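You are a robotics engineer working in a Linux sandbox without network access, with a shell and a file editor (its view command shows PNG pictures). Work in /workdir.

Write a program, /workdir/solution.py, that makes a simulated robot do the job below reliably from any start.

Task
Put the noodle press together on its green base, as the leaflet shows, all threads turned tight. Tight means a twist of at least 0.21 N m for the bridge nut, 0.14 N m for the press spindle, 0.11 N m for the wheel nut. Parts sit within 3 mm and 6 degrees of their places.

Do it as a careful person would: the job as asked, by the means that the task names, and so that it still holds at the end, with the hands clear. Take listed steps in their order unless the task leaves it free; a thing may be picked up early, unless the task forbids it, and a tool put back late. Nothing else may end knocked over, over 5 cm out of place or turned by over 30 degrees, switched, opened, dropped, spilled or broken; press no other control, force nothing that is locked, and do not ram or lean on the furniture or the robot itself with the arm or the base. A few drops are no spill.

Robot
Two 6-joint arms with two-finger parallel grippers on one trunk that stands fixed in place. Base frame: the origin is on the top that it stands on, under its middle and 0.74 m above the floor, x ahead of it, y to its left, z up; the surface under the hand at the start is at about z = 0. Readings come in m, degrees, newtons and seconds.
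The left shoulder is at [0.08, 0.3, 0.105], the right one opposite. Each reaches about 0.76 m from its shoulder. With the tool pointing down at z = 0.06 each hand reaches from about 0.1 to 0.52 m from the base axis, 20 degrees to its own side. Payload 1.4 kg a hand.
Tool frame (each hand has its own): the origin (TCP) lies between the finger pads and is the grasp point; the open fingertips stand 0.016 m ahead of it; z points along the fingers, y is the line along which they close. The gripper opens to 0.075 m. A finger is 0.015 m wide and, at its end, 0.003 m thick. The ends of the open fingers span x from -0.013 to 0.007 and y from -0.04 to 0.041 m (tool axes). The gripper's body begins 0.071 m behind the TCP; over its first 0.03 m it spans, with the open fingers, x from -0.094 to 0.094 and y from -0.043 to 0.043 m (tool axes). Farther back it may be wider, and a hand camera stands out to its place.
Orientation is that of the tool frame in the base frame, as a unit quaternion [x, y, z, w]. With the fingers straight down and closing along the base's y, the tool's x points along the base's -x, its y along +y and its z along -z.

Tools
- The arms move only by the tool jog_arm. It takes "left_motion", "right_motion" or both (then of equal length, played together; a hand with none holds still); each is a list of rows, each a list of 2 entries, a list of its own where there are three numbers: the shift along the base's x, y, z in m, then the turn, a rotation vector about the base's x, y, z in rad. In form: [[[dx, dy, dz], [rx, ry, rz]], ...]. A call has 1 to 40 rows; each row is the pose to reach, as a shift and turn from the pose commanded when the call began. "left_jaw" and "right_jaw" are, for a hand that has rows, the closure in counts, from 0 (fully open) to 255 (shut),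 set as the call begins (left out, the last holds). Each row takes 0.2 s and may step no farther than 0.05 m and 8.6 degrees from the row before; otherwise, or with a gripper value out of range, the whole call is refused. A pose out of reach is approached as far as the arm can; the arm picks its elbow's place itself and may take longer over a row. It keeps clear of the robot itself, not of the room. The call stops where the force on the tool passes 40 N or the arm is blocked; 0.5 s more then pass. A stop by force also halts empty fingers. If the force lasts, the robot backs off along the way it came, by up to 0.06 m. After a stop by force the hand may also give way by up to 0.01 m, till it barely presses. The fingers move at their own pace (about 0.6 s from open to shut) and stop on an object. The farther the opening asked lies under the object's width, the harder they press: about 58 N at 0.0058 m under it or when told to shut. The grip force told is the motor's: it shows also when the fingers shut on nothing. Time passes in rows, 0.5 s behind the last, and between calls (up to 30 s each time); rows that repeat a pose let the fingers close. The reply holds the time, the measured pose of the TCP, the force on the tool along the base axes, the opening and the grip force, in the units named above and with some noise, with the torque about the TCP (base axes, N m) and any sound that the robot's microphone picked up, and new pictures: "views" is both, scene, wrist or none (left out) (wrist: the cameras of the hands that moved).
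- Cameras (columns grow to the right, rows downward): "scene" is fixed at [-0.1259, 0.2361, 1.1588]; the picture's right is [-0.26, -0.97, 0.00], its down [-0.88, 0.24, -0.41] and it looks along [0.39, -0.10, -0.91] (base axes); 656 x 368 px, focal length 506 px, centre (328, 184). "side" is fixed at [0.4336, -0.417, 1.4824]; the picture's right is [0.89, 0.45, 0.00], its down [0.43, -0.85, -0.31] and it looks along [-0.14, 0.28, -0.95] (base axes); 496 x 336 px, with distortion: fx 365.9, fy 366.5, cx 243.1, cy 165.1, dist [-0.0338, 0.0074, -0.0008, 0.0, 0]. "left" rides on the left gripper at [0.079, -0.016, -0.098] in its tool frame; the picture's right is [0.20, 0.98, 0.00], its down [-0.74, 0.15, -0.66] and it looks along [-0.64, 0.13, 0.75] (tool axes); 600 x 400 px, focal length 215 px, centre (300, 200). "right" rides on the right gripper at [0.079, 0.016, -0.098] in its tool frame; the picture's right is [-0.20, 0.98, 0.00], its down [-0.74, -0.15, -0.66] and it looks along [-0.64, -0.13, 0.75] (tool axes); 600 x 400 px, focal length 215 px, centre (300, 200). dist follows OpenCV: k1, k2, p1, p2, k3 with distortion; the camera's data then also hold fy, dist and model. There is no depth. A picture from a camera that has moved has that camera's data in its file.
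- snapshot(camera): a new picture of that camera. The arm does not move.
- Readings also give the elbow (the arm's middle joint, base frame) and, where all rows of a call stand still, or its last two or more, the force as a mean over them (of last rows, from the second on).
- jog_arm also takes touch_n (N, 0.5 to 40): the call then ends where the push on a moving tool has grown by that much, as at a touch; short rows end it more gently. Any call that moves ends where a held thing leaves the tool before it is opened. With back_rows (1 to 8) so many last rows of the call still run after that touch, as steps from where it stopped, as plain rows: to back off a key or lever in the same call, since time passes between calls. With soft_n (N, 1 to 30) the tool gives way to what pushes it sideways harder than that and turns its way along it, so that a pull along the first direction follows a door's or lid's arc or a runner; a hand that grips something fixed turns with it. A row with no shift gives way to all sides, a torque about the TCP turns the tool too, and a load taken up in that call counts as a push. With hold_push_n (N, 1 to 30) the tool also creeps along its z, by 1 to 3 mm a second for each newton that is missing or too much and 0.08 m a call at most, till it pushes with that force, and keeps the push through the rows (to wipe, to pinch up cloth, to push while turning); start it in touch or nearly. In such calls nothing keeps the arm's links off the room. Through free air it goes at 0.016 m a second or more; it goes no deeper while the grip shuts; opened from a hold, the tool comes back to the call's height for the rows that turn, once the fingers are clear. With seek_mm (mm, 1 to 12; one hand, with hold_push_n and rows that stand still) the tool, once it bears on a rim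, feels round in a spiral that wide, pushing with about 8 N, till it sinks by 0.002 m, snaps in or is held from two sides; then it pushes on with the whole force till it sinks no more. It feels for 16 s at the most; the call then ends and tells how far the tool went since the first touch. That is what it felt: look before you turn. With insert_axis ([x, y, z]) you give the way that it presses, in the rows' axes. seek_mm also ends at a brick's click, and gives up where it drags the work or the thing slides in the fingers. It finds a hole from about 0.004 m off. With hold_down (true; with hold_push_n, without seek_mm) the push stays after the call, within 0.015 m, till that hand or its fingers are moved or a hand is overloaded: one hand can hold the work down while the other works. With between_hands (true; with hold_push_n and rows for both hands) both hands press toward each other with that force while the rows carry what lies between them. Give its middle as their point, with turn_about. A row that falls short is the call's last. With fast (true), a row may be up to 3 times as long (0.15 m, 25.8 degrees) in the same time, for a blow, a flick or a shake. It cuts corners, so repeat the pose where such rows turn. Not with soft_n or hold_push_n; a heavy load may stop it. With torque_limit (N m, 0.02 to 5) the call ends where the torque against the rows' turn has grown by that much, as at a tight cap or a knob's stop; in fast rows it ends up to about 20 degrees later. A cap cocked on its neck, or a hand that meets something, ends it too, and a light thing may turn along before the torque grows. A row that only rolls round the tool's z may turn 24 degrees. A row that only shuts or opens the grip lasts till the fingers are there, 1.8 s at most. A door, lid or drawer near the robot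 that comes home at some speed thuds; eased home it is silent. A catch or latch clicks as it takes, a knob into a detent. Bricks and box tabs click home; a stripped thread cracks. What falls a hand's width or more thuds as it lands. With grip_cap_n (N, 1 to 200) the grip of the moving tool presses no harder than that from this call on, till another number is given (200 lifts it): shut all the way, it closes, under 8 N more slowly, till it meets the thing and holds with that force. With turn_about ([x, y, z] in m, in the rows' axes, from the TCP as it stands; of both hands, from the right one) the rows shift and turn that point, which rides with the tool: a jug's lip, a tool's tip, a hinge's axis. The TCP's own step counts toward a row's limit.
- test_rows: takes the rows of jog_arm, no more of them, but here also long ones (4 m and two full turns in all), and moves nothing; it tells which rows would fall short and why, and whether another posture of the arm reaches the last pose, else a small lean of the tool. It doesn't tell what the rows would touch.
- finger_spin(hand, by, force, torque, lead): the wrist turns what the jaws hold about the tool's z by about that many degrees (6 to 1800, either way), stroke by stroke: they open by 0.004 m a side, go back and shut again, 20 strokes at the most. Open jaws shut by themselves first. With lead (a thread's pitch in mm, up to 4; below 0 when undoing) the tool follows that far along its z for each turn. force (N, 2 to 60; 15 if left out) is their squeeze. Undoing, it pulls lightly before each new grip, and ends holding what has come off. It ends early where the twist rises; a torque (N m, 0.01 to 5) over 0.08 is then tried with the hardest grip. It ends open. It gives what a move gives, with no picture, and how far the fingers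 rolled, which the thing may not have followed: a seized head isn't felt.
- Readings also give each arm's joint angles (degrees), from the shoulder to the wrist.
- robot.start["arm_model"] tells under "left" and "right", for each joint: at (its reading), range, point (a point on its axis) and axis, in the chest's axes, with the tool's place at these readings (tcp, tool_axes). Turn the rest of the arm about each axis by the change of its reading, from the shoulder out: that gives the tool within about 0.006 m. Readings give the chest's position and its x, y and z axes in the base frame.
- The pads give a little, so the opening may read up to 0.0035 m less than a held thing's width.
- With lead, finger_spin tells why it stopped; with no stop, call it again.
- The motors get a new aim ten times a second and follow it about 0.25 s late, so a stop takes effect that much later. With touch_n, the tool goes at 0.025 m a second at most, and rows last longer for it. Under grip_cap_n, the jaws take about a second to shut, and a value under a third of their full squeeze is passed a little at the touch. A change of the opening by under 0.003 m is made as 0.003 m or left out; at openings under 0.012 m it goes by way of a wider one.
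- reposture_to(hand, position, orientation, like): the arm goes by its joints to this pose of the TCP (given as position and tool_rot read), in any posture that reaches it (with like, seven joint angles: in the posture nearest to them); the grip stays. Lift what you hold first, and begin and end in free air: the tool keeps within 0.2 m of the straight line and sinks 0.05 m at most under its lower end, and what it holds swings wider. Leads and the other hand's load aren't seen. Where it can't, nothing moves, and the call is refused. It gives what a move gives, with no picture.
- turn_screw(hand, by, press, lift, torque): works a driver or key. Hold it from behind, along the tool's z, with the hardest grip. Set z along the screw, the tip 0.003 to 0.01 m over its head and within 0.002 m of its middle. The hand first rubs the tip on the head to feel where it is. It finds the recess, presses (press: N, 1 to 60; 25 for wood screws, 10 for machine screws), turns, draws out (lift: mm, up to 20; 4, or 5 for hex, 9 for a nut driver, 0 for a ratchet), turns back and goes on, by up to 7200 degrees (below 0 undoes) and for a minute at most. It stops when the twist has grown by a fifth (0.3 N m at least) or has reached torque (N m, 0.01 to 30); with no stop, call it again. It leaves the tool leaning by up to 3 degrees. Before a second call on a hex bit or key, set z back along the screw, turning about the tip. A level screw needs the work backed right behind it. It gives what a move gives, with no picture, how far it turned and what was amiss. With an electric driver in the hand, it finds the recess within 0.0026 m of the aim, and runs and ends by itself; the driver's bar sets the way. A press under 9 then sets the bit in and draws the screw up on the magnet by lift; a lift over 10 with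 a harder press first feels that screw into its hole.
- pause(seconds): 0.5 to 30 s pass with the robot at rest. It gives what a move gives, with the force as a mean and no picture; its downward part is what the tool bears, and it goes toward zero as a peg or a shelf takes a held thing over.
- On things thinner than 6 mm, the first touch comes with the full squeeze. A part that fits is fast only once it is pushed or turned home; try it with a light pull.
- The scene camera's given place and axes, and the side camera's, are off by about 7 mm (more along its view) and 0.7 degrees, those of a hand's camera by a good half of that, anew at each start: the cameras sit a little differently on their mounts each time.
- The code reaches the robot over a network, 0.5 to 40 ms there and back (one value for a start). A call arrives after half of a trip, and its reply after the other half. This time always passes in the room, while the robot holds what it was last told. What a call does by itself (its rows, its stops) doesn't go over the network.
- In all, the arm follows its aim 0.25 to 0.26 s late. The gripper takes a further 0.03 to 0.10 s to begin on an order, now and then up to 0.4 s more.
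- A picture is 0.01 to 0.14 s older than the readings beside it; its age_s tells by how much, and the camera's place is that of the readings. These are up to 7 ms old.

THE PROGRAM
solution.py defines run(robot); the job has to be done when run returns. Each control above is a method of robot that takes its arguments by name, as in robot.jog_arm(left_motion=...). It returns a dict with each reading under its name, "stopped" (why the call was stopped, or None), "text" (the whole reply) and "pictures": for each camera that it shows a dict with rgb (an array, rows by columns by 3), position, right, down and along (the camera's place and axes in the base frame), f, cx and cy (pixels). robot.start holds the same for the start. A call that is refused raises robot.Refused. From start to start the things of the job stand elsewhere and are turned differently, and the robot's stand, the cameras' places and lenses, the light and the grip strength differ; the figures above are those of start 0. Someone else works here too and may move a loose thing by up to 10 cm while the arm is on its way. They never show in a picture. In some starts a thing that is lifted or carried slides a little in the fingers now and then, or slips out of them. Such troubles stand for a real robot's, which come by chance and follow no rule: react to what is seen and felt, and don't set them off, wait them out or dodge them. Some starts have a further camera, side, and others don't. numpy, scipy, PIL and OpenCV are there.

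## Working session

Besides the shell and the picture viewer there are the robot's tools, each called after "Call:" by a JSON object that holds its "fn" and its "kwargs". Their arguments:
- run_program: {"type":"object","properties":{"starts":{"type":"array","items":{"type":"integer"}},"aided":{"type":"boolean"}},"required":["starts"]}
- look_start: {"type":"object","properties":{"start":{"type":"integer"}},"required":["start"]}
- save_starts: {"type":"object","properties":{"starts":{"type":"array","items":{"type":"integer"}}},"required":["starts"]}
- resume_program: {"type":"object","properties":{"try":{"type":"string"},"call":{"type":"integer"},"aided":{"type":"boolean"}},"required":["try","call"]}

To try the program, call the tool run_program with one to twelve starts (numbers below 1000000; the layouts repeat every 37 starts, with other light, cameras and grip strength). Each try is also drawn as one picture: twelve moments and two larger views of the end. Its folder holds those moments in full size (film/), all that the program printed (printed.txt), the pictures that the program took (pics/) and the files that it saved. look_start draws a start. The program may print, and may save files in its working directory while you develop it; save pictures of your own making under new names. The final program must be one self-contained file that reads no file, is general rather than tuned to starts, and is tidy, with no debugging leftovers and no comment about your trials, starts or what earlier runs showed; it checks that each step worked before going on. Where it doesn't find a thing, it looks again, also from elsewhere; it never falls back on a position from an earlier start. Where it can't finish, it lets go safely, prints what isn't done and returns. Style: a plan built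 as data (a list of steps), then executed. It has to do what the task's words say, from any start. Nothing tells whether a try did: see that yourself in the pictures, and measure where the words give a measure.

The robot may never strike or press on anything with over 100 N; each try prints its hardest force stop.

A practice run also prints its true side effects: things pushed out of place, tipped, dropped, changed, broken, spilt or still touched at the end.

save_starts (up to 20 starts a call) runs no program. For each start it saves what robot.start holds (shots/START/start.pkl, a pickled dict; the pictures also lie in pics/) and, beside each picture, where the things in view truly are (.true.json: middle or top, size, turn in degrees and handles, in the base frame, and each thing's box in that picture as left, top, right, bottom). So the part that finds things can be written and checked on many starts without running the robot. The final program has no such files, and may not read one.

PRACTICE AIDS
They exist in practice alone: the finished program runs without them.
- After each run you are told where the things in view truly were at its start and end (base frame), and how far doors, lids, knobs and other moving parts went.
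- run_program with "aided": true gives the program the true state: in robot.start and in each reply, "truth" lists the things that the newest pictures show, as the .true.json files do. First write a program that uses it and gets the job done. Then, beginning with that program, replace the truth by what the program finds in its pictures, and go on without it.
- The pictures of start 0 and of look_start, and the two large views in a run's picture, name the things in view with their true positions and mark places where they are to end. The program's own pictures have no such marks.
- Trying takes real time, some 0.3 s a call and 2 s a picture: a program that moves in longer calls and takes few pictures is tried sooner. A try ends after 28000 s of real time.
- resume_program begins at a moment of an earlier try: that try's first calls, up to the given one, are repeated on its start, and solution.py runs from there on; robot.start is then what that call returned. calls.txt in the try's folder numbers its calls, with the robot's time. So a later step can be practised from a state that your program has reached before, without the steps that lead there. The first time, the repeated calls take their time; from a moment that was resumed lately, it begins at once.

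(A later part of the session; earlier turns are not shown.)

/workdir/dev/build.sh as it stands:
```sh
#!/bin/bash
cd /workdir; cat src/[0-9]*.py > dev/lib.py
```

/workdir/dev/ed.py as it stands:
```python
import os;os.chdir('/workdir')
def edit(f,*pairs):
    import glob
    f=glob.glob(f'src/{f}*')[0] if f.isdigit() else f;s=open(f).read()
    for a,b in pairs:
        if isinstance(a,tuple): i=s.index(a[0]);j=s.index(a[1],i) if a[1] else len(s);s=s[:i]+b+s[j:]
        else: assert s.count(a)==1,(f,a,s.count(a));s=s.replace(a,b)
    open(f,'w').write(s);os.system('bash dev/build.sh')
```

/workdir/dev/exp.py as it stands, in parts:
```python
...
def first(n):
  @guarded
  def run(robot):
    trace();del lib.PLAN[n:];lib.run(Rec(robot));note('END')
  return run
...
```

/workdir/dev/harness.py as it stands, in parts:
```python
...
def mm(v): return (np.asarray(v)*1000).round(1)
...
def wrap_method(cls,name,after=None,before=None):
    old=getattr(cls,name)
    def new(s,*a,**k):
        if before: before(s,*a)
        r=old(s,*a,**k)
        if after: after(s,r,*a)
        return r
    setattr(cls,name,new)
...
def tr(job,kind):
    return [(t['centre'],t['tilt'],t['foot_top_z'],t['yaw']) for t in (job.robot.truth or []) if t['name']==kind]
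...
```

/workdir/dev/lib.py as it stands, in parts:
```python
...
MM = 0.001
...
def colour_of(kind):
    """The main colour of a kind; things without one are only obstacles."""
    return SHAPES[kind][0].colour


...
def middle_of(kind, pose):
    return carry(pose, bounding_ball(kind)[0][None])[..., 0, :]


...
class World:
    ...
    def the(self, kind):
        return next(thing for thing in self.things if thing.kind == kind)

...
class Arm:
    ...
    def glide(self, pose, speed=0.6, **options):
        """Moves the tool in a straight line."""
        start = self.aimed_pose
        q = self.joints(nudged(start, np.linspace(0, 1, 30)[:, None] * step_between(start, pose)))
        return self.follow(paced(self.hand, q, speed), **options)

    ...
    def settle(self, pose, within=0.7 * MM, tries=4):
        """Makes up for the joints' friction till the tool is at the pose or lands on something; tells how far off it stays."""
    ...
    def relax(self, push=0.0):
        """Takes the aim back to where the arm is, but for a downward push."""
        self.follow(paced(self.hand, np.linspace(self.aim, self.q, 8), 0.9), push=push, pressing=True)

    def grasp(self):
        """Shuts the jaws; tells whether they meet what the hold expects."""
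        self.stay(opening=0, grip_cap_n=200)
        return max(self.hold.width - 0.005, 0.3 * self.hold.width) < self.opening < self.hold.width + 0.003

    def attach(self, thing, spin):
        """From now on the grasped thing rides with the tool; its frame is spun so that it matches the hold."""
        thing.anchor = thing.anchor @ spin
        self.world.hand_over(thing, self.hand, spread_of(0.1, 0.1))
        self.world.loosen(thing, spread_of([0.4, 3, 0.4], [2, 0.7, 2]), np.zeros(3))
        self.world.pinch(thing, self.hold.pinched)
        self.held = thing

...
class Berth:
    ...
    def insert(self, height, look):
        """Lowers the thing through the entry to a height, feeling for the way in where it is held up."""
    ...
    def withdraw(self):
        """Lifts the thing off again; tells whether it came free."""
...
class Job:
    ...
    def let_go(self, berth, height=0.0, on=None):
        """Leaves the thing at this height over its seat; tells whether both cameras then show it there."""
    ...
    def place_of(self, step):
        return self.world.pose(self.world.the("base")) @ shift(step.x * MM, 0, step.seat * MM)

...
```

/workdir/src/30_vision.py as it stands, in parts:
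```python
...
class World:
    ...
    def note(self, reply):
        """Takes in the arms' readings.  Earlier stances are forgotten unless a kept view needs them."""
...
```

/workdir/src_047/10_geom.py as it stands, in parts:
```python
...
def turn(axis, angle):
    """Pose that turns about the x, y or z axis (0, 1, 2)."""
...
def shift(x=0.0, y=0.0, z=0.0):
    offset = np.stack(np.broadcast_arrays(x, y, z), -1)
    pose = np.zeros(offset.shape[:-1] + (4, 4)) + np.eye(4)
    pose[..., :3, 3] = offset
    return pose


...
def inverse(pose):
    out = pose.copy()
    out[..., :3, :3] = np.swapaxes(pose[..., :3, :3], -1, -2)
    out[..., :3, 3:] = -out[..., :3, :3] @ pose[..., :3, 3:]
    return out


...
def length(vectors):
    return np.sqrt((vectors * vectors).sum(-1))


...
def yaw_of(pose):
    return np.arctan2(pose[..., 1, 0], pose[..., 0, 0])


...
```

```bash
cd /workdir; sed -n '/^class Arm/,$p' src/50_motion.py
```

```text
class Arm:
    """Moves one arm in true coordinates.  Its aim is the posture it would have if nothing held it back."""

    def __init__(self, robot, world, hand):
        self.robot, self.world, self.hand = robot, world, hand
        self.aim, self.reply, self.held, self.hold = self.q, robot.start, None, None

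    @property
    def q(self):
        return self.world.stances[self.hand].q

    @property
    def opening(self):
        return self.world.stances[self.hand].opening

    @property
    def pose(self):
        return self.world.tool(self.hand)

    @property
    def aimed_pose(self):
        return self.world.arm_at(self.hand, self.aim + self.world.belief[self.world.stances[self.hand]])[0]

    def joints(self, poses):
        belief = self.world.belief
        return true_joints(self.hand, poses, belief["arm", self.hand]) - belief[self.world.stances[self.hand]]

    def space(self, without=()):
        load = self.held and (self.held.kind, self.world.local(self.held))
        return Space(self.world, self.hand, self.opening, load, without)

    def strain(self, q, push):
        """How far beyond each posture the soft joints must aim for the tool to push down with that force."""
        return -push * tool_slopes(self.hand, q)[:, 2] / JOINT_STIFFNESS

    def follow(self, q, pressing=False, push=0.0, opening=None, **options):
        """Runs through postures, one a row; tells whether it came to their end."""
        if opening is not None:
            options[self.hand + "_jaw"] = int(np.clip(round(255 * (1 - opening / FULL_OPENING)), 0, 255))
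        q = q + self.strain(q, push) if push else q
        while len(q):
            rows = step_between(tool_pose(self.hand, self.aim), tool_pose(self.hand, q[:40]))
            count = np.r_[length(rows[:, 3:]) > 140 * DEG, True].argmax()
            options[self.hand + "_motion"] = rows[:count].reshape(-1, 2, 3).tolist()
            self.reply = self.robot.jog_arm(**options)
            self.world.note(self.reply)
            whole = not self.reply["stopped"] and "out of reach" not in self.reply["text"]
            self.aim, q = q[count - 1] if whole and (pressing or count < len(q)) else self.q, q[count:]
            self.check_hold(self.reply)
            if not whole:
                return False
        return True

    def check_hold(self, reply):
        if self.held and (self.opening < 0.25 * self.hold.width or "left the tool" in reply["text"]):
            self.world.lose(self.held)
            self.held, self.aim = None, self.q
            raise Trouble("it slipped out of the fingers")

    def glide(self, pose, speed=0.6, **options):
        """Moves the tool in a straight line."""
        start = self.aimed_pose
        q = self.joints(nudged(start, np.linspace(0, 1, 30)[:, None] * step_between(start, pose)))
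        return self.follow(paced(self.hand, q, speed), **options)

    def nudge(self, step):
        """Shifts and turns the aim of a tool that may be touching something."""
        return self.glide(nudged(self.aimed_pose, step), 0.35, pressing=True)

    def ease_off(self):
        """Takes back a push of unknown size and direction."""
        start, slopes = self.pose[2, 3], tool_slopes(self.hand, self.q)
        for _ in range(8):
            force = self.read("force") * [1, 1, self.pose[2, 3] < start + 0.002]
            force = np.r_[force[:2] * (length(force[:2]) > 3), force[2] * (force[2] > 2)]
            if not force.any():
                return
            give = 0.28 * slopes / JOINT_STIFFNESS @ slopes.T @ force
            self.glide(shift(*unit(give) * np.clip(length(give), 0.0025, 0.007)) @ self.pose)

    def travel(self, goal, **options):
        """Moves to a posture round whatever is in the way."""
        way = self.space().way(self.aim, goal)
        rows = [paced(self.hand, np.linspace(first, last, 40), 0.8 if self.held else 1.0) for first, last in zip(way, way[1:])]
        if not self.follow(np.vstack(rows), **options):
            raise Trouble("the arm was stopped on its way")

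    def settle(self, pose, within=0.7 * MM, tries=4):
        """Makes up for the joints' friction till the tool is at the pose or lands on something; tells how far off it stays."""
        for _ in range(tries):
            miss = step_between(self.pose, pose)
            arrived = length(miss[:3] * [1, 1, 0.6]) < within and length(miss[3:]) < max(0.7 * DEG, 5 * within)
            if arrived or (miss[2] < -0.005 and self.read("force")[2] > 8):
                break
            self.glide(pose)
        return length((self.pose - pose)[:3, 3])

    def stay(self, rows=1, **options):
        return self.follow(np.tile(self.aim, (rows, 1)), **{"pressing": True, **options})

    def relax(self, push=0.0):
        """Takes the aim back to where the arm is, but for a downward push."""
        self.follow(paced(self.hand, np.linspace(self.aim, self.q, 8), 0.9), push=push, pressing=True)

    def grasp(self):
        """Shuts the jaws; tells whether they meet what the hold expects."""
        self.stay(opening=0, grip_cap_n=200)
        return max(self.hold.width - 0.005, 0.3 * self.hold.width) < self.opening < self.hold.width + 0.003

    def attach(self, thing, spin):
        """From now on the grasped thing rides with the tool; its frame is spun so that it matches the hold."""
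        thing.anchor = thing.anchor @ spin
        self.world.hand_over(thing, self.hand, spread_of(0.1, 0.1))
        self.world.loosen(thing, spread_of([0.4, 3, 0.4], [2, 0.7, 2]), np.zeros(3))
        self.world.pinch(thing, self.hold.pinched)
        self.held = thing

    def release(self):
        """Stops pressing, then opens the jaws."""
        self.relax()
        if self.held:
            self.world.hand_over(self.held, None, spread_of(1, 1))
        self.held = None
        self.stay(opening=self.hold.opening, pressing=False)

    def read(self, name):
        return np.array(self.reply[f"{self.hand}_{name}"])
```

```bash
cd /workdir; for s in 115 128 123; do echo == $s; sed -n '/STEP 4 /,/STEP 9 /p' runs/047_start$s/notes.txt | grep -E "centred|PLACED|inserted|FEEL" | cut -c1-130; done
```

```text
== 115
188 inserted [-0.1  0.1  0.9] 0 [0.6, 0.1, -0.2] 0.02 66.1 50.7
196 centred [-1.2  0.1  0.9] [0.2 0.2 1. ] [-0.2 -0.9 -0.4]
PLACED barrel yoke [ 0.3 -0.3  0.3] [([0.361, 0.05, 0.081], 0, [0.073, 0.089], -90.0)]
226 inserted [ 1.4 -0.5  1.9] 0 [-1.4, 0.2, 4.8] 0.0 53.6 51.0
234 centred [ 1.3 -0.5  2.2] [0.3 0.2 2.7] [-0.3  0.1 -0.6]
PLACED noodle die [0.1 0.4 0.7] [([0.361, 0.051, 0.09], 0, [0.083, 0.097], 24.0)]
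258 inserted [-0.4  0.7  0.7] 0 [1.3, 0.6, -1.0] -0.02 51.4 50.7
266 centred [-0.3  1.   0.2] [-0.  -0.2  0.2] [ 0.2  1.1 -0.9]
PLACED dough barrel [-0.5  0.7  0.3] [([0.359, 0.051, 0.116], 0, [0.086, 0.146], -180.0)]
299 inserted [-0.  -0.1  1.2] 0 [0.4, 0.5, 4.0] 0.02 39.2 50.8
300 centred [0.3 0.2 1.2] [0.3 0.2 1.2] [0.4 0.5 4. ]
PLACED wooden plunger [1.6 1.2 0.8] [([0.361, 0.051, 0.126], 0, [0.086, 0.165], -86.0)]
323 inserted [ 0.5 -0.6  1. ] 0 [1.2, -0.4, 0.6] 0.01 17.8 51.4
328 centred [2.1 0.2 0.8] [-0.2  0.2  1.2] [ 0.   0.3 -1.3]
PLACED thrust pad [1.4 2.1 0.8] [([0.361, 0.052, 0.167], 0, [0.158, 0.176], 167.0)]
== 128
201 inserted [ 0.2 -0.6  0.8] 0 [0.5, -0.4, -0.3] 0.0 66.1 50.4
209 centred [-0.9 -0.8  0.4] [-0.1 -0.9  1. ] [-0.9  1.  -1.9]
PLACED barrel yoke [0.6 0.6 0.4] [([0.361, 0.15, 0.081], 0, [0.073, 0.089], -90.0)]
260 inserted [ 2.  -0.4  2.7] 0 [-4.2, -1.1, 8.0] 0.09 53.6 50.4
267 centred [ 2.2 -0.2  2.7] [0.1 0.1 3. ] [-2.1  1.8 -1.3]
PLACED noodle die [0.9 1.  0.7] [([0.361, 0.151, 0.09], 0, [0.083, 0.097], -170.0)]
294 inserted [0.  0.1 0.7] 0 [0.7, 0.4, -0.3] 0.02 50.8 49.6
302 centred [0.8 1.6 0.6] [-0.1 -0.5  0.5] [-1.3  1.7 -2.5]
PLACED dough barrel [0.4 0.5 0.4] [([0.361, 0.15, 0.116], 0, [0.086, 0.146], -113.0)]
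332 inserted [ 0.5 -0.6  1. ] 0 [1.1, -0.6, 2.3] 0.0 39.4 50.9
333 centred [-0.   0.2  1.1] [-0.   0.2  1.1] [ 1.1 -0.6  2.3]
PLACED wooden plunger [ 1.1 -0.2  0.6] [([0.361, 0.15, 0.126], 0, [0.086, 0.165], -71.0)]
356 inserted [1.3 0.1 0.7] 0 [0.4, 1.5, 0.9] 0.03 18.0 51.0
364 centred [ 1.7 -0.7  0.4] [0.  0.3 0.3] [1.2 2.6 0.5]
PLACED thrust pad [ 1.6 -0.5  0.7] [([0.362, 0.15, 0.167], 0, [0.158, 0.176], -92.0)]
== 123
200 inserted [-0.8  0.6  0.6] 0 [-0.7, -1.0, -0.9] 0.06 66.2 49.9
208 centred [-2.3 -0.3  1.2] [-0.5  0.2  0.9] [-0.6  0.7 -1.9]
PLACED barrel yoke [0.1 0.1 0.6] [([0.361, 0.25, 0.081], 0, [0.073, 0.089], 90.0)]
297 inserted [ 0.8 -0.1  1.6] 0 [-2.4, -0.5, 5.8] 0.05 53.5 49.6
301 centred [ 1.3 -0.1  1.7] [0.2 0.3 1.8] [ 0.5 -0.1 -0.3]
PLACED noodle die [0.5 0.5 1. ] [([0.361, 0.251, 0.09], 0, [0.083, 0.097], 163.0)]
326 inserted [0.1 0.3 0.9] 0 [0.3, -0.2, 0.1] 0.0 51.7 49.2
331 centred [0.4 0.9 0.7] [-0.1 -0.2  0.7] [ 0.4  0.4 -0.2]
PLACED dough barrel [-0.1  0.7  0.6] [([0.36, 0.251, 0.116], 0, [0.086, 0.146], 79.0)]
363 inserted [1.4 0.8 1.4] 0 [2.3, 0.0, 2.9] 0.03 39.2 49.9
368 centred [0.5 0.7 1.3] [0.  0.3 1.5] [-1.6  2.3 -2.9]
PLACED wooden plunger [1.1 1.  0.9] [([0.361, 0.251, 0.126], 0, [0.086, 0.165], 73.0)]
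400 inserted [1.9 0.1 1.2] 0 [0.3, -0.2, 3.7] -0.03 18.0 50.1
408 centred [2.7 1.  1.1] [0.5 0.1 1.5] [-0.2  0.7 -0.5]
PLACED thrust pad [0.4 1.2 1.1] [([0.361, 0.251, 0.167], 0, [0.158, 0.176], 173.0)]
```

```bash
cd /workdir; python - <<'E'
import re,glob,numpy as np,ast
for k in ("drip pan","noodle sieve","barrel yoke","noodle die","dough barrel","press bridge"):
    o=[]
    for f in sorted(glob.glob('runs/047_start*/notes.txt')):
        for l in open(f):
            if l.startswith('PLACED '+k):
                b=np.array(re.search(r'\[([^\]]*)\]',l).group(1).split(),float)[:2];t=ast.literal_eval(l[l.index(']')+2:])
                if t: c=np.array(t[0][0][:2])*1000;o.append('%.1f,%.1f|%d,%d'%(*b,round(c[0]-360),round(c[1]-round(c[1]/50)*50)))
    print(k,' '.join(o))
E
cat > /tmp/e.py <<'E'
from ed import edit
edit('70',('''        height, look = step.turn * MM if step.torque else 0.0, partial(self.look, *self.arms.values())
''','''        height, look = step.turn * MM if step.torque else 0.0, partial(self.look, *self.arms.values())
        has_play = not (step.turn or step.x)
'''),('''            if not (step.turn or step.x):
                berth.centre(self.place_of(step))
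''','''            if has_play:
                berth.centre(self.place_of(step))
'''),('''        thing.fitted = self.let_go(berth, height, self.world.the("base"))
        if not thing.fitted:
''','''        thing.fitted = self.let_go(berth, height, self.world.the("base"))
        if thing.fitted and has_play and length(berth.way_to(self.place_of(step))) > OFF_CENTRE:
            berth.regrip()
            berth.centre(self.place_of(step))
            thing.fitted = self.let_go(berth, height, self.world.the("base"))
        if not thing.fitted:
'''),('''ATTEMPTS = 16
''','''ATTEMPTS = 16
OFF_CENTRE = 1.6 * MM
'''))
edit('65',(('''    def centre(self, place):''','''    def withdraw(self):'''),'''    def way_to(self, place):
        """How far (x, y) the thing's middle has to go to be at a place."""
        return (middle_of(self.thing.kind, place) - middle_of(self.thing.kind, self.world.pose(self.thing)))[:2]

    def centre(self, place):
        """Shifts the seated thing right onto its place, so that the play of stacked parts doesn't add up."""
        if self.thing.holder and length(self.way_to(place)) > 0.5 * MM:
            goal = shift(*np.clip(self.way_to(place), -0.002, 0.002), 0.3 * MM) @ self.arm.pose
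            self.arm.relax()
            self.arm.settle(goal, 0.45 * MM, 6)

    def regrip(self):
        """Comes down on the seated thing again, and takes hold of it."""
        arm, pose = self.arm, self.world.pose(self.thing)
        spin = turn(2, yaw_of(inverse(pose) @ self.seat()) + self.yaw)
        arm.glide(pose @ spin @ self.grip)
        if arm.settle(pose @ spin @ self.grip, 0.9 * MM) < 0.002 and arm.grasp():
            arm.attach(self.thing, spin)

'''))
E
cd dev; PYTHONPATH=.:$PYTHONPATH python /tmp/e.py; cd ..; python dev/lint.py; grep -n "def yaw_of" -A4 src/10_geom.py
```

```text
drip pan -0.9,0.6|-1,1 -1.0,-0.8|-1,-1 -0.1,0.5|0,1 -0.8,-1.2|0,-1 -1.5,0.7|-1,0 -0.8,0.4|0,1 -0.3,0.9|1,1 0.7,-0.2|1,0 -1.4,0.6|-1,1 0.2,-0.9|0,-1
noodle sieve 0.1,0.3|1,-1 0.5,1.2|0,1 0.6,-0.1|1,0 -0.0,1.1|-1,1 -1.1,0.4|0,0 0.3,0.9|0,0 0.4,1.1|1,1 -0.3,-0.1|0,0 -1.7,-0.3|-2,0 0.9,-0.5|2,-1
barrel yoke 0.3,-0.1|1,0 0.3,-0.3|1,0 -1.5,0.9|-1,1 -0.1,0.1|0,0 0.1,0.1|1,0 0.0,-0.6|1,-1 -0.2,-0.2|0,0 -0.0,0.5|1,1 0.0,-0.6|0,-1 0.6,0.6|1,0
noodle die 0.1,-0.4|0,0 0.1,0.4|1,1 0.6,-0.9|1,-1 -1.4,0.7|-1,1 0.5,0.5|1,1 -1.1,-0.1|-1,1 0.1,0.7|0,1 -0.2,-0.0|0,0 0.1,-0.0|1,0 0.9,1.0|1,1
dough barrel -0.4,0.5|0,1 -0.5,0.7|-1,1 0.6,-0.6|1,-1 0.7,0.2|1,0 -0.1,0.7|0,1 0.1,0.3|0,0 -0.9,0.7|0,1 -0.4,0.2|0,0 -0.8,-0.8|-1,-1 0.4,0.5|1,0
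press bridge -0.1,-0.3|0,-1 0.6,0.2|1,0 -0.2,-0.9|0,-1 -0.2,-0.7|0,-1 0.3,-0.7|0,-1 -0.5,-0.9|0,-1 -0.0,1.1|0,1 -1.2,-0.1|-1,0 -0.2,0.5|0,0 -0.1,-0.8|0,-1
lines 2710 longest 140 over130 14
70:def yaw_of(pose):
71-    return np.arctan2(pose[..., 1, 0], pose[..., 0, 0])
72-
73-
74-def ramp(value, zero, one):
```

```bash
cd /workdir; rm -f runs/033_start*/look*.pkl runs/033_start*/state*.pkl; cat > solution.py <<'E'
import sys; sys.path.insert(0,'/workdir/dev')
from exp import *
lib.OFF_CENTRE=0.9*MM
wrap_method(Berth,'regrip',lambda b,r:note(b.arm.robot.n,'REGRIP',b.thing.kind,b.before,bool(b.thing.holder),b.t0),lambda b:(setattr(b,'before',mm(middle_of(b.thing.kind,b.world.pose(b.thing))-middle_of(b.thing.kind,b.world.pose(b.world.the('base'))))[:2]),setattr(b,'t0',[t[0] for t in tr(b.arm,b.thing.kind)])))
run = first(9)
E
du -sh runs
```

```text
4.7G	runs
```

Call:
{"fn": "run_program", "kwargs": {"starts": [115,128,123,121,127,113], "aided": true}}

```text
start 115: the program ran to its end; ended at 550 s after 329 calls; force stops 0; side effects: none; picture: runs/049_start115/film.png
truly, at the start (base frame, m): drip pan middle [0.179, -0.045, 0.009], turned -95.0 degrees; noodle sieve middle [0.154, 0.465, 0.013], turned -11.0 degrees; barrel yoke middle [0.395, 0.247, 0.008], turned -17.0 degrees; noodle die middle [0.201, 0.091, 0.007], turned -37.0 degrees; dough barrel middle [0.326, -0.196, 0.03], turned 130.0 degrees; wooden plunger middle [0.249, -0.386, 0.04], turned 163.0 degrees; thrust pad middle [0.236, -0.202, 0.009], turned 137.0 degrees; press bridge middle [0.253, 0.35, 0.012], turned 173.0 degrees; short pillar middle [0.503, -0.171, 0.028], turned 101.0 degrees; tall pillar middle [0.403, -0.092, 0.05], turned -94.0 degrees; short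 pillar middle [0.413, -0.465, 0.028], turned -79.0 degrees; tall pillar middle [0.49, -0.101, 0.05], turned -122.0 degrees; hand wheel middle [0.48, 0.408, 0.006], turned 100.0 degrees; bridge nut middle [0.304, -0.111, 0.01], turned 82.0 degrees; bridge nut middle [0.54, -0.402, 0.01], turned -176.0 degrees; press spindle middle [0.153, -0.173, 0.013], turned 173.0 degrees
truly, at the end (base frame, m): drip pan middle [0.36, 0.05, 0.027], turned -55.0 degrees; noodle sieve middle [0.359, 0.05, 0.034], turned -90.0 degrees; barrel yoke middle [0.36, 0.05, 0.081], turned -90.0 degrees; noodle die middle [0.36, 0.05, 0.09], turned -36.0 degrees; dough barrel middle [0.36, 0.05, 0.116], turned -180.0 degrees; wooden plunger middle [0.36, 0.049, 0.126], turned -85.0 degrees; thrust pad middle [0.36, 0.049, 0.167], turned 168.0 degrees; press bridge middle [0.253, 0.35, 0.012], turned 173.0 degrees; short pillar middle [0.36, 0.133, 0.046], turned 122.0 degrees; tall pillar middle [0.403, -0.092, 0.05], turned -94.0 degrees; short pillar middle [0.36, -0.031, 0.046], turned 2.0 degrees; tall pillar middle [0.49, -0.101, 0.05], turned -122.0 degrees; hand wheel middle [0.48, 0.408, 0.006], turned 100.0 degrees; bridge nut middle [0.304, -0.111, 0.01], turned 82.0 degrees; bridge nut middle [0.54, -0.402, 0.01], turned -176.0 degrees; press spindle middle [0.153, -0.173, 0.013], turned 173.0 degrees

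start 128: the program ran to its end; ended at 764 s after 466 calls; force stops 0; side effects: none; picture: runs/049_start128/film.png
truly, at the start (base frame, m): drip pan middle [0.177, 0.097, 0.009], turned -24.0 degrees; noodle sieve middle [0.187, 0.288, 0.013], turned 70.0 degrees; barrel yoke middle [0.348, 0.393, 0.008], turned -83.0 degrees; noodle die middle [0.144, -0.212, 0.007], turned 66.0 degrees; dough barrel middle [0.282, -0.121, 0.03], turned -174.0 degrees; wooden plunger middle [0.126, -0.081, 0.04], turned -162.0 degrees; thrust pad middle [0.374, -0.259, 0.009], turned -143.0 degrees; press bridge middle [0.511, 0.53, 0.012], turned 106.0 degrees; short pillar middle [0.232, -0.211, 0.028], turned -62.0 degrees; tall pillar middle [0.354, -0.04, 0.05], turned -71.0 degrees; short pillar middle [0.307, -0.342, 0.028], turned 3.0 degrees; tall pillar middle [0.565, 0.009, 0.05], turned -94.0 degrees; hand wheel middle [0.306, 0.639, 0.006], turned -174.0 degrees; bridge nut middle [0.228, -0.032, 0.01], turned 128.0 degrees; bridge nut middle [0.478, 0.15, 0.01], turned 69.0 degrees; press spindle middle [0.482, -0.264, 0.013], turned -11.0 degrees
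truly, at the end (base frame, m): drip pan middle [0.361, 0.15, 0.027], turned -61.0 degrees; noodle sieve middle [0.362, 0.149, 0.034], turned 85.0 degrees; barrel yoke middle [0.36, 0.15, 0.081], turned -90.0 degrees; noodle die middle [0.361, 0.15, 0.09], turned -173.0 degrees; dough barrel middle [0.361, 0.15, 0.116], turned 64.0 degrees; wooden plunger middle [0.36, 0.15, 0.126], turned -71.0 degrees; thrust pad middle [0.36, 0.15, 0.167], turned -92.0 degrees; press bridge middle [0.511, 0.53, 0.012], turned 106.0 degrees; short pillar middle [0.36, 0.232, 0.046], turned 8.0 degrees; tall pillar middle [0.354, -0.04, 0.05], turned -71.0 degrees; short pillar middle [0.36, 0.068, 0.046], turned 32.0 degrees; tall pillar middle [0.565, 0.009, 0.05], turned -94.0 degrees; hand wheel middle [0.306, 0.639, 0.006], turned -174.0 degrees; bridge nut middle [0.228, -0.032, 0.01], turned 128.0 degrees; bridge nut middle [0.478, 0.15, 0.01], turned 69.0 degrees; press spindle middle [0.482, -0.264, 0.013], turned -11.0 degrees

start 123: the program ran to its end; ended at 641 s after 397 calls; force stops 0; side effects: none; picture: runs/049_start123/film.png
truly, at the start (base frame, m): drip pan middle [0.167, 0.419, 0.009], turned 119.0 degrees; noodle sieve middle [0.097, 0.576, 0.013], turned -24.0 degrees; barrel yoke middle [0.394, 0.511, 0.008], turned -101.0 degrees; noodle die middle [0.442, -0.259, 0.007], turned 105.0 degrees; dough barrel middle [0.203, 0.295, 0.03], turned 118.0 degrees; wooden plunger middle [0.591, -0.062, 0.04], turned 40.0 degrees; thrust pad middle [0.236, 0.211, 0.009], turned 113.0 degrees; press bridge middle [0.594, 0.56, 0.012], turned -166.0 degrees; short pillar middle [0.471, 0.248, 0.028], turned 108.0 degrees; tall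 pillar middle [0.437, 0.069, 0.05], turned -94.0 degrees; short pillar middle [0.39, -0.041, 0.028], turned 97.0 degrees; tall pillar middle [0.393, 0.062, 0.05], turned -78.0 degrees; hand wheel middle [0.432, 0.707, 0.006], turned -152.0 degrees; bridge nut middle [0.285, -0.027, 0.01], turned 67.0 degrees; bridge nut middle [0.175, 0.05, 0.01], turned 154.0 degrees; press spindle middle [0.262, -0.209, 0.013], turned -86.0 degrees
truly, at the end (base frame, m): drip pan middle [0.36, 0.251, 0.027], turned 122.0 degrees; noodle sieve middle [0.36, 0.25, 0.034], turned -141.0 degrees; barrel yoke middle [0.361, 0.249, 0.081], turned 90.0 degrees; noodle die middle [0.361, 0.25, 0.09], turned 155.0 degrees; dough barrel middle [0.362, 0.25, 0.116], turned 78.0 degrees; wooden plunger middle [0.361, 0.25, 0.126], turned 72.0 degrees; thrust pad middle [0.36, 0.251, 0.167], turned 173.0 degrees; press bridge middle [0.594, 0.56, 0.012], turned -166.0 degrees; short pillar middle [0.36, 0.332, 0.046], turned 67.0 degrees; tall pillar middle [0.437, 0.069, 0.05], turned -94.0 degrees; short pillar middle [0.36, 0.168, 0.046], turned 118.0 degrees; tall pillar middle [0.393, 0.062, 0.05], turned -78.0 degrees; hand wheel middle [0.432, 0.707, 0.006], turned -152.0 degrees; bridge nut middle [0.285, -0.027, 0.01], turned 67.0 degrees; bridge nut middle [0.175, 0.05, 0.01], turned 154.0 degrees; press spindle middle [0.262, -0.209, 0.013], turned -86.0 degrees

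start 121: the program ran to its end; ended at 672 s after 423 calls; force stops 0; side effects: none; picture: runs/049_start121/film.png
truly, at the start (base frame, m): drip pan middle [0.199, 0.136, 0.009], turned 21.0 degrees; noodle sieve middle [0.227, 0.311, 0.013], turned 2.0 degrees; barrel yoke middle [0.379, 0.204, 0.008], turned 63.0 degrees; noodle die middle [0.081, -0.157, 0.007], turned -167.0 degrees; dough barrel middle [0.557, -0.403, 0.03], turned 117.0 degrees; wooden plunger middle [0.494, -0.164, 0.04], turned 88.0 degrees; thrust pad middle [0.375, -0.473, 0.009], turned 9.0 degrees; press bridge middle [0.542, 0.339, 0.012], turned 58.0 degrees; short pillar middle [0.23, -0.54, 0.028], turned -17.0 degrees; tall pillar middle [0.433, -0.246, 0.05], turned -79.0 degrees; short pillar middle [0.513, 0.037, 0.028], turned -19.0 degrees; tall pillar middle [0.332, -0.205, 0.05], turned -97.0 degrees; hand wheel middle [0.157, 0.436, 0.006], turned -169.0 degrees; bridge nut middle [0.367, -0.364, 0.01], turned -52.0 degrees; bridge nut middle [0.342, -0.426, 0.01], turned -100.0 degrees; press spindle middle [0.521, -0.084, 0.013], turned -159.0 degrees
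truly, at the end (base frame, m): drip pan middle [0.361, -0.05, 0.027], turned -3.0 degrees; noodle sieve middle [0.362, -0.05, 0.034], turned -9.0 degrees; barrel yoke middle [0.361, -0.05, 0.081], turned 90.0 degrees; noodle die middle [0.361, -0.051, 0.09], turned 143.0 degrees; dough barrel middle [0.361, -0.051, 0.116], turned 137.0 degrees; wooden plunger middle [0.36, -0.05, 0.126], turned 74.0 degrees; thrust pad middle [0.36, -0.05, 0.167], turned 78.0 degrees; press bridge middle [0.542, 0.339, 0.012], turned 58.0 degrees; short pillar middle [0.36, -0.132, 0.046], turned 111.0 degrees; tall pillar middle [0.433, -0.246, 0.05], turned -79.0 degrees; short pillar middle [0.361, 0.032, 0.046], turned -19.0 degrees; tall pillar middle [0.332, -0.205, 0.05], turned -97.0 degrees; hand wheel middle [0.157, 0.436, 0.006], turned -169.0 degrees; bridge nut middle [0.367, -0.364, 0.01], turned -52.0 degrees; bridge nut middle [0.342, -0.426, 0.01], turned -100.0 degrees; press spindle middle [0.521, -0.084, 0.013], turned -159.0 degrees

start 127: the program ran to its end; ended at 668 s after 416 calls; force stops 0; side effects: none; picture: runs/049_start127/film.png
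truly, at the start (base frame, m): drip pan middle [0.184, 0.071, 0.009], turned -152.0 degrees; noodle sieve middle [0.248, 0.283, 0.013], turned 138.0 degrees; barrel yoke middle [0.381, 0.177, 0.008], turned -85.0 degrees; noodle die middle [0.128, -0.209, 0.007], turned 106.0 degrees; dough barrel middle [0.195, -0.078, 0.03], turned -168.0 degrees; wooden plunger middle [0.374, -0.517, 0.04], turned 90.0 degrees; thrust pad middle [0.372, -0.577, 0.009], turned -144.0 degrees; press bridge middle [0.561, 0.214, 0.012], turned 23.0 degrees; short pillar middle [0.466, 0.111, 0.028], turned 58.0 degrees; tall pillar middle [0.371, -0.27, 0.05], turned -72.0 degrees; short pillar middle [0.275, -0.277, 0.028], turned -51.0 degrees; tall pillar middle [0.354, -0.318, 0.05], turned -105.0 degrees; hand wheel middle [0.397, 0.371, 0.006], turned 37.0 degrees; bridge nut middle [0.5, -0.182, 0.01], turned -117.0 degrees; bridge nut middle [0.225, -0.362, 0.01], turned -89.0 degrees; press spindle middle [0.207, -0.181, 0.013], turned -76.0 degrees
truly, at the end (base frame, m): drip pan middle [0.361, -0.1, 0.027], turned 159.0 degrees; noodle sieve middle [0.361, -0.099, 0.034], turned 42.0 degrees; barrel yoke middle [0.361, -0.1, 0.081], turned -90.0 degrees; noodle die middle [0.36, -0.1, 0.09], turned -109.0 degrees; dough barrel middle [0.36, -0.1, 0.116], turned -168.0 degrees; wooden plunger middle [0.36, -0.1, 0.126], turned 163.0 degrees; thrust pad middle [0.36, -0.1, 0.167], turned -62.0 degrees; press bridge middle [0.561, 0.214, 0.012], turned 23.0 degrees; short pillar middle [0.36, -0.018, 0.046], turned 19.0 degrees; tall pillar middle [0.371, -0.27, 0.05], turned -72.0 degrees; short pillar middle [0.36, -0.183, 0.046], turned -30.0 degrees; tall pillar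 middle [0.354, -0.318, 0.05], turned -105.0 degrees; hand wheel middle [0.397, 0.371, 0.006], turned 37.0 degrees; bridge nut middle [0.5, -0.182, 0.01], turned -117.0 degrees; bridge nut middle [0.225, -0.362, 0.01], turned -89.0 degrees; press spindle middle [0.207, -0.181, 0.013], turned -76.0 degrees

start 113: the program ran to its end; ended at 607 s after 387 calls; force stops 0; side effects: none; picture: runs/049_start113/film.png
truly, at the start (base frame, m): drip pan middle [0.142, 0.469, 0.009], turned -127.0 degrees; noodle sieve middle [0.545, 0.664, 0.013], turned 168.0 degrees; barrel yoke middle [0.395, 0.49, 0.008], turned -61.0 degrees; noodle die middle [0.11, 0.167, 0.007], turned 7.0 degrees; dough barrel middle [0.098, 0.005, 0.03], turned 176.0 degrees; wooden plunger middle [0.464, -0.179, 0.04], turned -6.0 degrees; thrust pad middle [0.426, 0.004, 0.009], turned -48.0 degrees; press bridge middle [0.577, 0.487, 0.012], turned -61.0 degrees; short pillar middle [0.255, 0.373, 0.028], turned -107.0 degrees; tall pillar middle [0.375, 0.075, 0.05], turned -127.0 degrees; short pillar middle [0.192, 0.201, 0.028], turned -6.0 degrees; tall pillar middle [0.379, -0.006, 0.05], turned -91.0 degrees; hand wheel middle [0.339, 0.701, 0.006], turned 0.0 degrees; bridge nut middle [0.473, 0.219, 0.01], turned 73.0 degrees; bridge nut middle [0.428, -0.306, 0.01], turned 56.0 degrees; press spindle middle [0.478, 0.121, 0.013], turned 72.0 degrees
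truly, at the end (base frame, m): drip pan middle [0.361, 0.25, 0.027], turned -132.0 degrees; noodle sieve middle [0.36, 0.25, 0.034], turned 100.0 degrees; barrel yoke middle [0.36, 0.249, 0.081], turned -90.0 degrees; noodle die middle [0.361, 0.25, 0.09], turned 27.0 degrees; dough barrel middle [0.361, 0.25, 0.116], turned -15.0 degrees; wooden plunger middle [0.361, 0.251, 0.126], turned 34.0 degrees; thrust pad middle [0.36, 0.251, 0.167], turned 42.0 degrees; press bridge middle [0.577, 0.487, 0.012], turned -61.0 degrees; short pillar middle [0.361, 0.332, 0.046], turned -146.0 degrees; tall pillar middle [0.375, 0.075, 0.05], turned -127.0 degrees; short pillar middle [0.36, 0.169, 0.046], turned -14.0 degrees; tall pillar middle [0.379, -0.006, 0.05], turned -91.0 degrees; hand wheel middle [0.339, 0.701, 0.006], turned 0.0 degrees; bridge nut middle [0.473, 0.219, 0.01], turned 73.0 degrees; bridge nut middle [0.428, -0.306, 0.01], turned 56.0 degrees; press spindle middle [0.478, 0.121, 0.013], turned 72.0 degrees
```

```bash
cd /workdir; for d in runs/049_start*; do echo == $d; grep -E "TROUBLE|Error" $d/notes.txt; awk '/REGRIP/{r=$0} /PLACED/{ if(r!=""){sub(/^[0-9]+ REGRIP /,"",r); print r " -> " $0; r=""} }' $d/notes.txt | sed 's/PLACED [a-z ]*//; s/, 0, .*//' | cut -c1-150; done
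```

```text
== runs/049_start113
TROUBLE dough barrel: the fingers didn't get it
noodle sieve [ 0.9 -0.5] True [[0.36, 0.25, 0.034]] -> [ 0.4 -0.8  0.3] [([0.36, 0.25, 0.034]
wooden plunger [ 1.2 -0.7] True [[0.361, 0.25, 0.126]] -> [0.3 0.7 2. ] [([0.36, 0.251, 0.126]
== runs/049_start115
wooden plunger [0.9 0.8] True [[0.361, 0.051, 0.126]] -> [-0.  -0.3  0.5] [([0.36, 0.049, 0.126]
== runs/049_start121
TROUBLE drip pan: it isn't where it was
TROUBLE short pillar: it can't be set down as it is held
TROUBLE barrel yoke: it can't be set down as it is held
drip pan [-0.5  2. ] False [[0.36, -0.049, 0.027]] -> [-0.1  0.9  0.2] [([0.361, -0.05, 0.027]
dough barrel [ 0.8 -1.1] True [[0.361, -0.051, 0.116]] -> [ 0.8 -0.8  0.5] [([0.361, -0.051, 0.116]
== runs/049_start123
wooden plunger [ 2.1 -0.4] True [[0.362, 0.25, 0.126]] -> [0.7 0.4 1.4] [([0.361, 0.25, 0.126]
== runs/049_start127
TROUBLE noodle die: the fingers didn't get it
drip pan [-1.1  0.9] True [[0.36, -0.099, 0.027]] -> [-0.6 -1.1  0.7] [([0.36, -0.101, 0.027]
wooden plunger [1.1 0.1] True [[0.361, -0.1, 0.126]] -> [ 0.3 -0.3  0.8] [([0.36, -0.1, 0.126]
== runs/049_start128
TROUBLE noodle die: the fingers didn't get it
TROUBLE dough barrel: it slipped out of the fingers
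noodle sieve [-1.7  0.9] True [[0.358, 0.151, 0.034]] -> [ 1.  -0.4  0.8] [([0.362, 0.149, 0.034]
dough barrel [0.7 0.7] True [[0.361, 0.151, 0.116]] -> [0.5 0.1 0.3] [([0.361, 0.15, 0.116]
wooden plunger [1.2 0.1] True [[0.361, 0.15, 0.126]] -> [0.3 0.3 0.8] [([0.36, 0.15, 0.126]
```

```bash
cd /workdir; cat > /tmp/e.py <<'E'
from ed import edit
edit('70',('''        if thing.fitted and has_play and length(berth.way_to(self.place_of(step))) > OFF_CENTRE:
''','''        if thing.fitted and has_play and length(berth.way_to(self.place_of(step))) > off_centre:
'''),('''        has_play = not (step.turn or step.x)
''','''        has_play, off_centre = not (step.turn or step.x), 2 * MM if colour_of(thing.kind) == "rim" else 1.1 * MM
'''),('''OFF_CENTRE = 1.6 * MM
''',''))
E
cd dev; PYTHONPATH=.:$PYTHONPATH python /tmp/e.py; cd ..; for s in 113 127 128; do grep -B7 -A5 "didn't get it" runs/049_start$s/notes.txt | cut -c1-200; echo; done; grep -B4 -A12 "short pillar: it can't" runs/049_start121/notes.txt | cut -c1-160
```

```text
252 look l sup 0.90 base -1.00 [-0.4 -0.4  0.   0.1 -0.  -0. ] 
253 !! left hand out of reach, approached as far as the arm can: row 3 (row 3: the arm would meet the robot's body; short by 0.005 m and 0.0 degrees)
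254 !! left hand out of reach, approached as far as the arm can: row 1 (row 1: the arm would meet the robot's body; short by 0.006 m and 1.0 degrees)
255 !! left hand out of reach, approached as far as the arm can: row 1 (row 1: the arm would meet the robot's body; short by 0.007 m and 1.0 degrees)
256 !! left hand out of reach, approached as far as the arm can: row 1 (row 1: the arm would meet the robot's body; short by 0.007 m and 1.0 degrees)
257 !! left hand out of reach, approached as far as the arm can: row 1 (row 1: the arm would meet the robot's body; short by 0.007 m and 1.0 degrees)
261 look l sup 0.90 base -1.00 [ 0.1  0.1 -0.  -0.1  0.  -0. ] 
TROUBLE dough barrel: the fingers didn't get it
262 choose left 45 
265 look l sup 0.88 base -1.00 [-0.4  0.9  0.  -0.   0.1 -0. ] 
267 look l sup 0.91 base -1.00 [-0.5 -0.1  0.   0.  -0.  -0. ] 
273 look l sup 0.91 base -1.00 [ 0.4  0.5 -0.4 -0.5 -0.8 -0.2] 
273 STATE picked 53.3 t=437

258 look r sup 0.91 base 0.55 [-0.1  0.1  0.1 -0.1  0.  -0. ] 
260 !! right hand out of reach, approached as far as the arm can: row 4 (row 4: the arm would meet the robot's body; short by 0.004 m and 1.0 degrees)
261 !! right hand out of reach, approached as far as the arm can: row 2 (row 2: the arm would meet the robot's body; short by 0.004 m and 1.0 degrees)
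262 !! right hand out of reach, approached as far as the arm can: row 2 (row 2: the arm would meet the robot's body; short by 0.003 m and 1.0 degrees)
263 !! right hand out of reach, approached as far as the arm can: row 2 (row 2: the arm would meet the robot's body; short by 0.003 m and 1.0 degrees)
266 !! right hand out of reach, approached as far as the arm can: row 1 (row 1: the arm would meet the robot's body; short by 0.005 m and 0.0 degrees)
267 look r sup 0.77 base 0.44 [ 0.2 -0.1 -0.  -0.   0.  -0. ] 
TROUBLE noodle die: the fingers didn't get it
269 choose left 45 
274 look l sup 0.92 base -1.00 [-0.1  1.  -0.1 -0.1 -0.4  0.3] 
276 look l sup 0.93 base -1.00 [ 0.   0.4 -0.2 -0.1  0.1  0.3] 
283 look l sup 0.94 base -1.00 [ 1.1  0.3 -1.5 -1.2 -0.1 -1.5] 
283 STATE picked 52.8 t=473

221 look l sup 0.94 base -1.00 [ 0.1 -0.1  0.   0.1  0.  -0. ] 
222 !! left hand out of reach, approached as far as the arm can: row 1 (row 1: the arm would meet the robot's body; short by 0.003 m and 0.0 degrees)
223 !! left hand out of reach, approached as far as the arm can: row 1 (row 1: the arm would meet the robot's body; short by 0.003 m and 0.0 degrees)
224 !! left hand out of reach, approached as far as the arm can: row 1 (row 1: the arm would meet the robot's body; short by 0.003 m and 0.0 degrees)
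225 !! left hand out of reach, approached as far as the arm can: row 1 (row 1: the arm would meet the robot's body; short by 0.003 m and 0.0 degrees)
226 !! left hand out of reach, approached as far as the arm can: row 1 (row 1: the arm would meet the robot's body; short by 0.003 m and 0.0 degrees)
230 look l sup 0.87 base -1.00 [ 0.2  0.1  0.1 -0.1  0.   0. ] 
TROUBLE noodle die: the fingers didn't get it
234 choose left 45 
237 look l sup 0.79 base -1.00 [ 0.6 -0.1 -0.  -0.1  0.1 -0. ] 
239 look l sup 0.89 base -1.00 [ 0.3 -0.2 -0.   0.  -0.1  0. ] 
244 look l sup 0.89 base -1.00 [-0.7 -0.2  0.3  0.3 -0.3  0.4] 
244 STATE picked 53.7 t=404

162 look r sup 0.77 base -1.00 [-0.5 -0.6 -0.   0.   0.1  0. ] 
164 look r sup 0.97 base -1.00 [ 0.   0.4  0.   0.1  0.  -0. ] 
170 look r sup 0.90 base -1.00 [ 0.5  0.4 -0.7 -2.3 -1.2 -0.8] 
170 STATE picked 22.9 t=287
TROUBLE short pillar: it can't be set down as it is held
173 look lr sup 0.64 base 0.66 [-0.5 -0.3  0.9 -0.2  0.9 -0.2] 
175 look lr sup 0.70 base 0.69 [ 0.  -0.1  0.1  0.1  0.6  0.1] 
185 look lr sup 0.84 base 0.61 [ 0.5  0.7 -0.  -0.   0.   0. ] 
189 look l sup 0.81 base 0.80 [-0.1 -0.2  0.   0.   0.   0. ] 
191 look l sup 0.80 base 0.71 [-0.1  0.5  0.  -0.   0.  -0.5] 
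191 choose left 61 
194 look l sup 0.85 base 0.67 [ 0.1  0.3 -0.   0.  -0.   0. ] 
196 look l sup 0.91 base 0.56 [ 0.3 -0.1 -0.   0.  -0.   0. ] 
200 look l sup 0.83 base 0.63 [ 0.1 -0.4  0.7  3.8 -0.2  1. ] 
200 STATE picked 22.9 t=340
203 look lr sup 0.92 base 0.93 [-0.2  0.4  0.3 -0.8  0.3  0. ] 
205 look lr sup 0.91 base 0.88 [-0.2  0.1  0.4 -0.1 -0.3 -0. ] 
```

```bash
cd /workdir; python dev/lint.py; cp dev/lib.py solution.py; rm -rf src_050; cp -r src src_050; rm -f runs/049_start*/look*.pkl runs/049_start*/state*.pkl; du -sh runs; du -sh runs/047_start121 runs/047_start121/pics; df -h /workdir | tail -1
```

```text
lines 2709 longest 140 over130 14
5.1G	runs
375M	runs/047_start121
/dev/vda        252G  6.8G   75G   9% /
```

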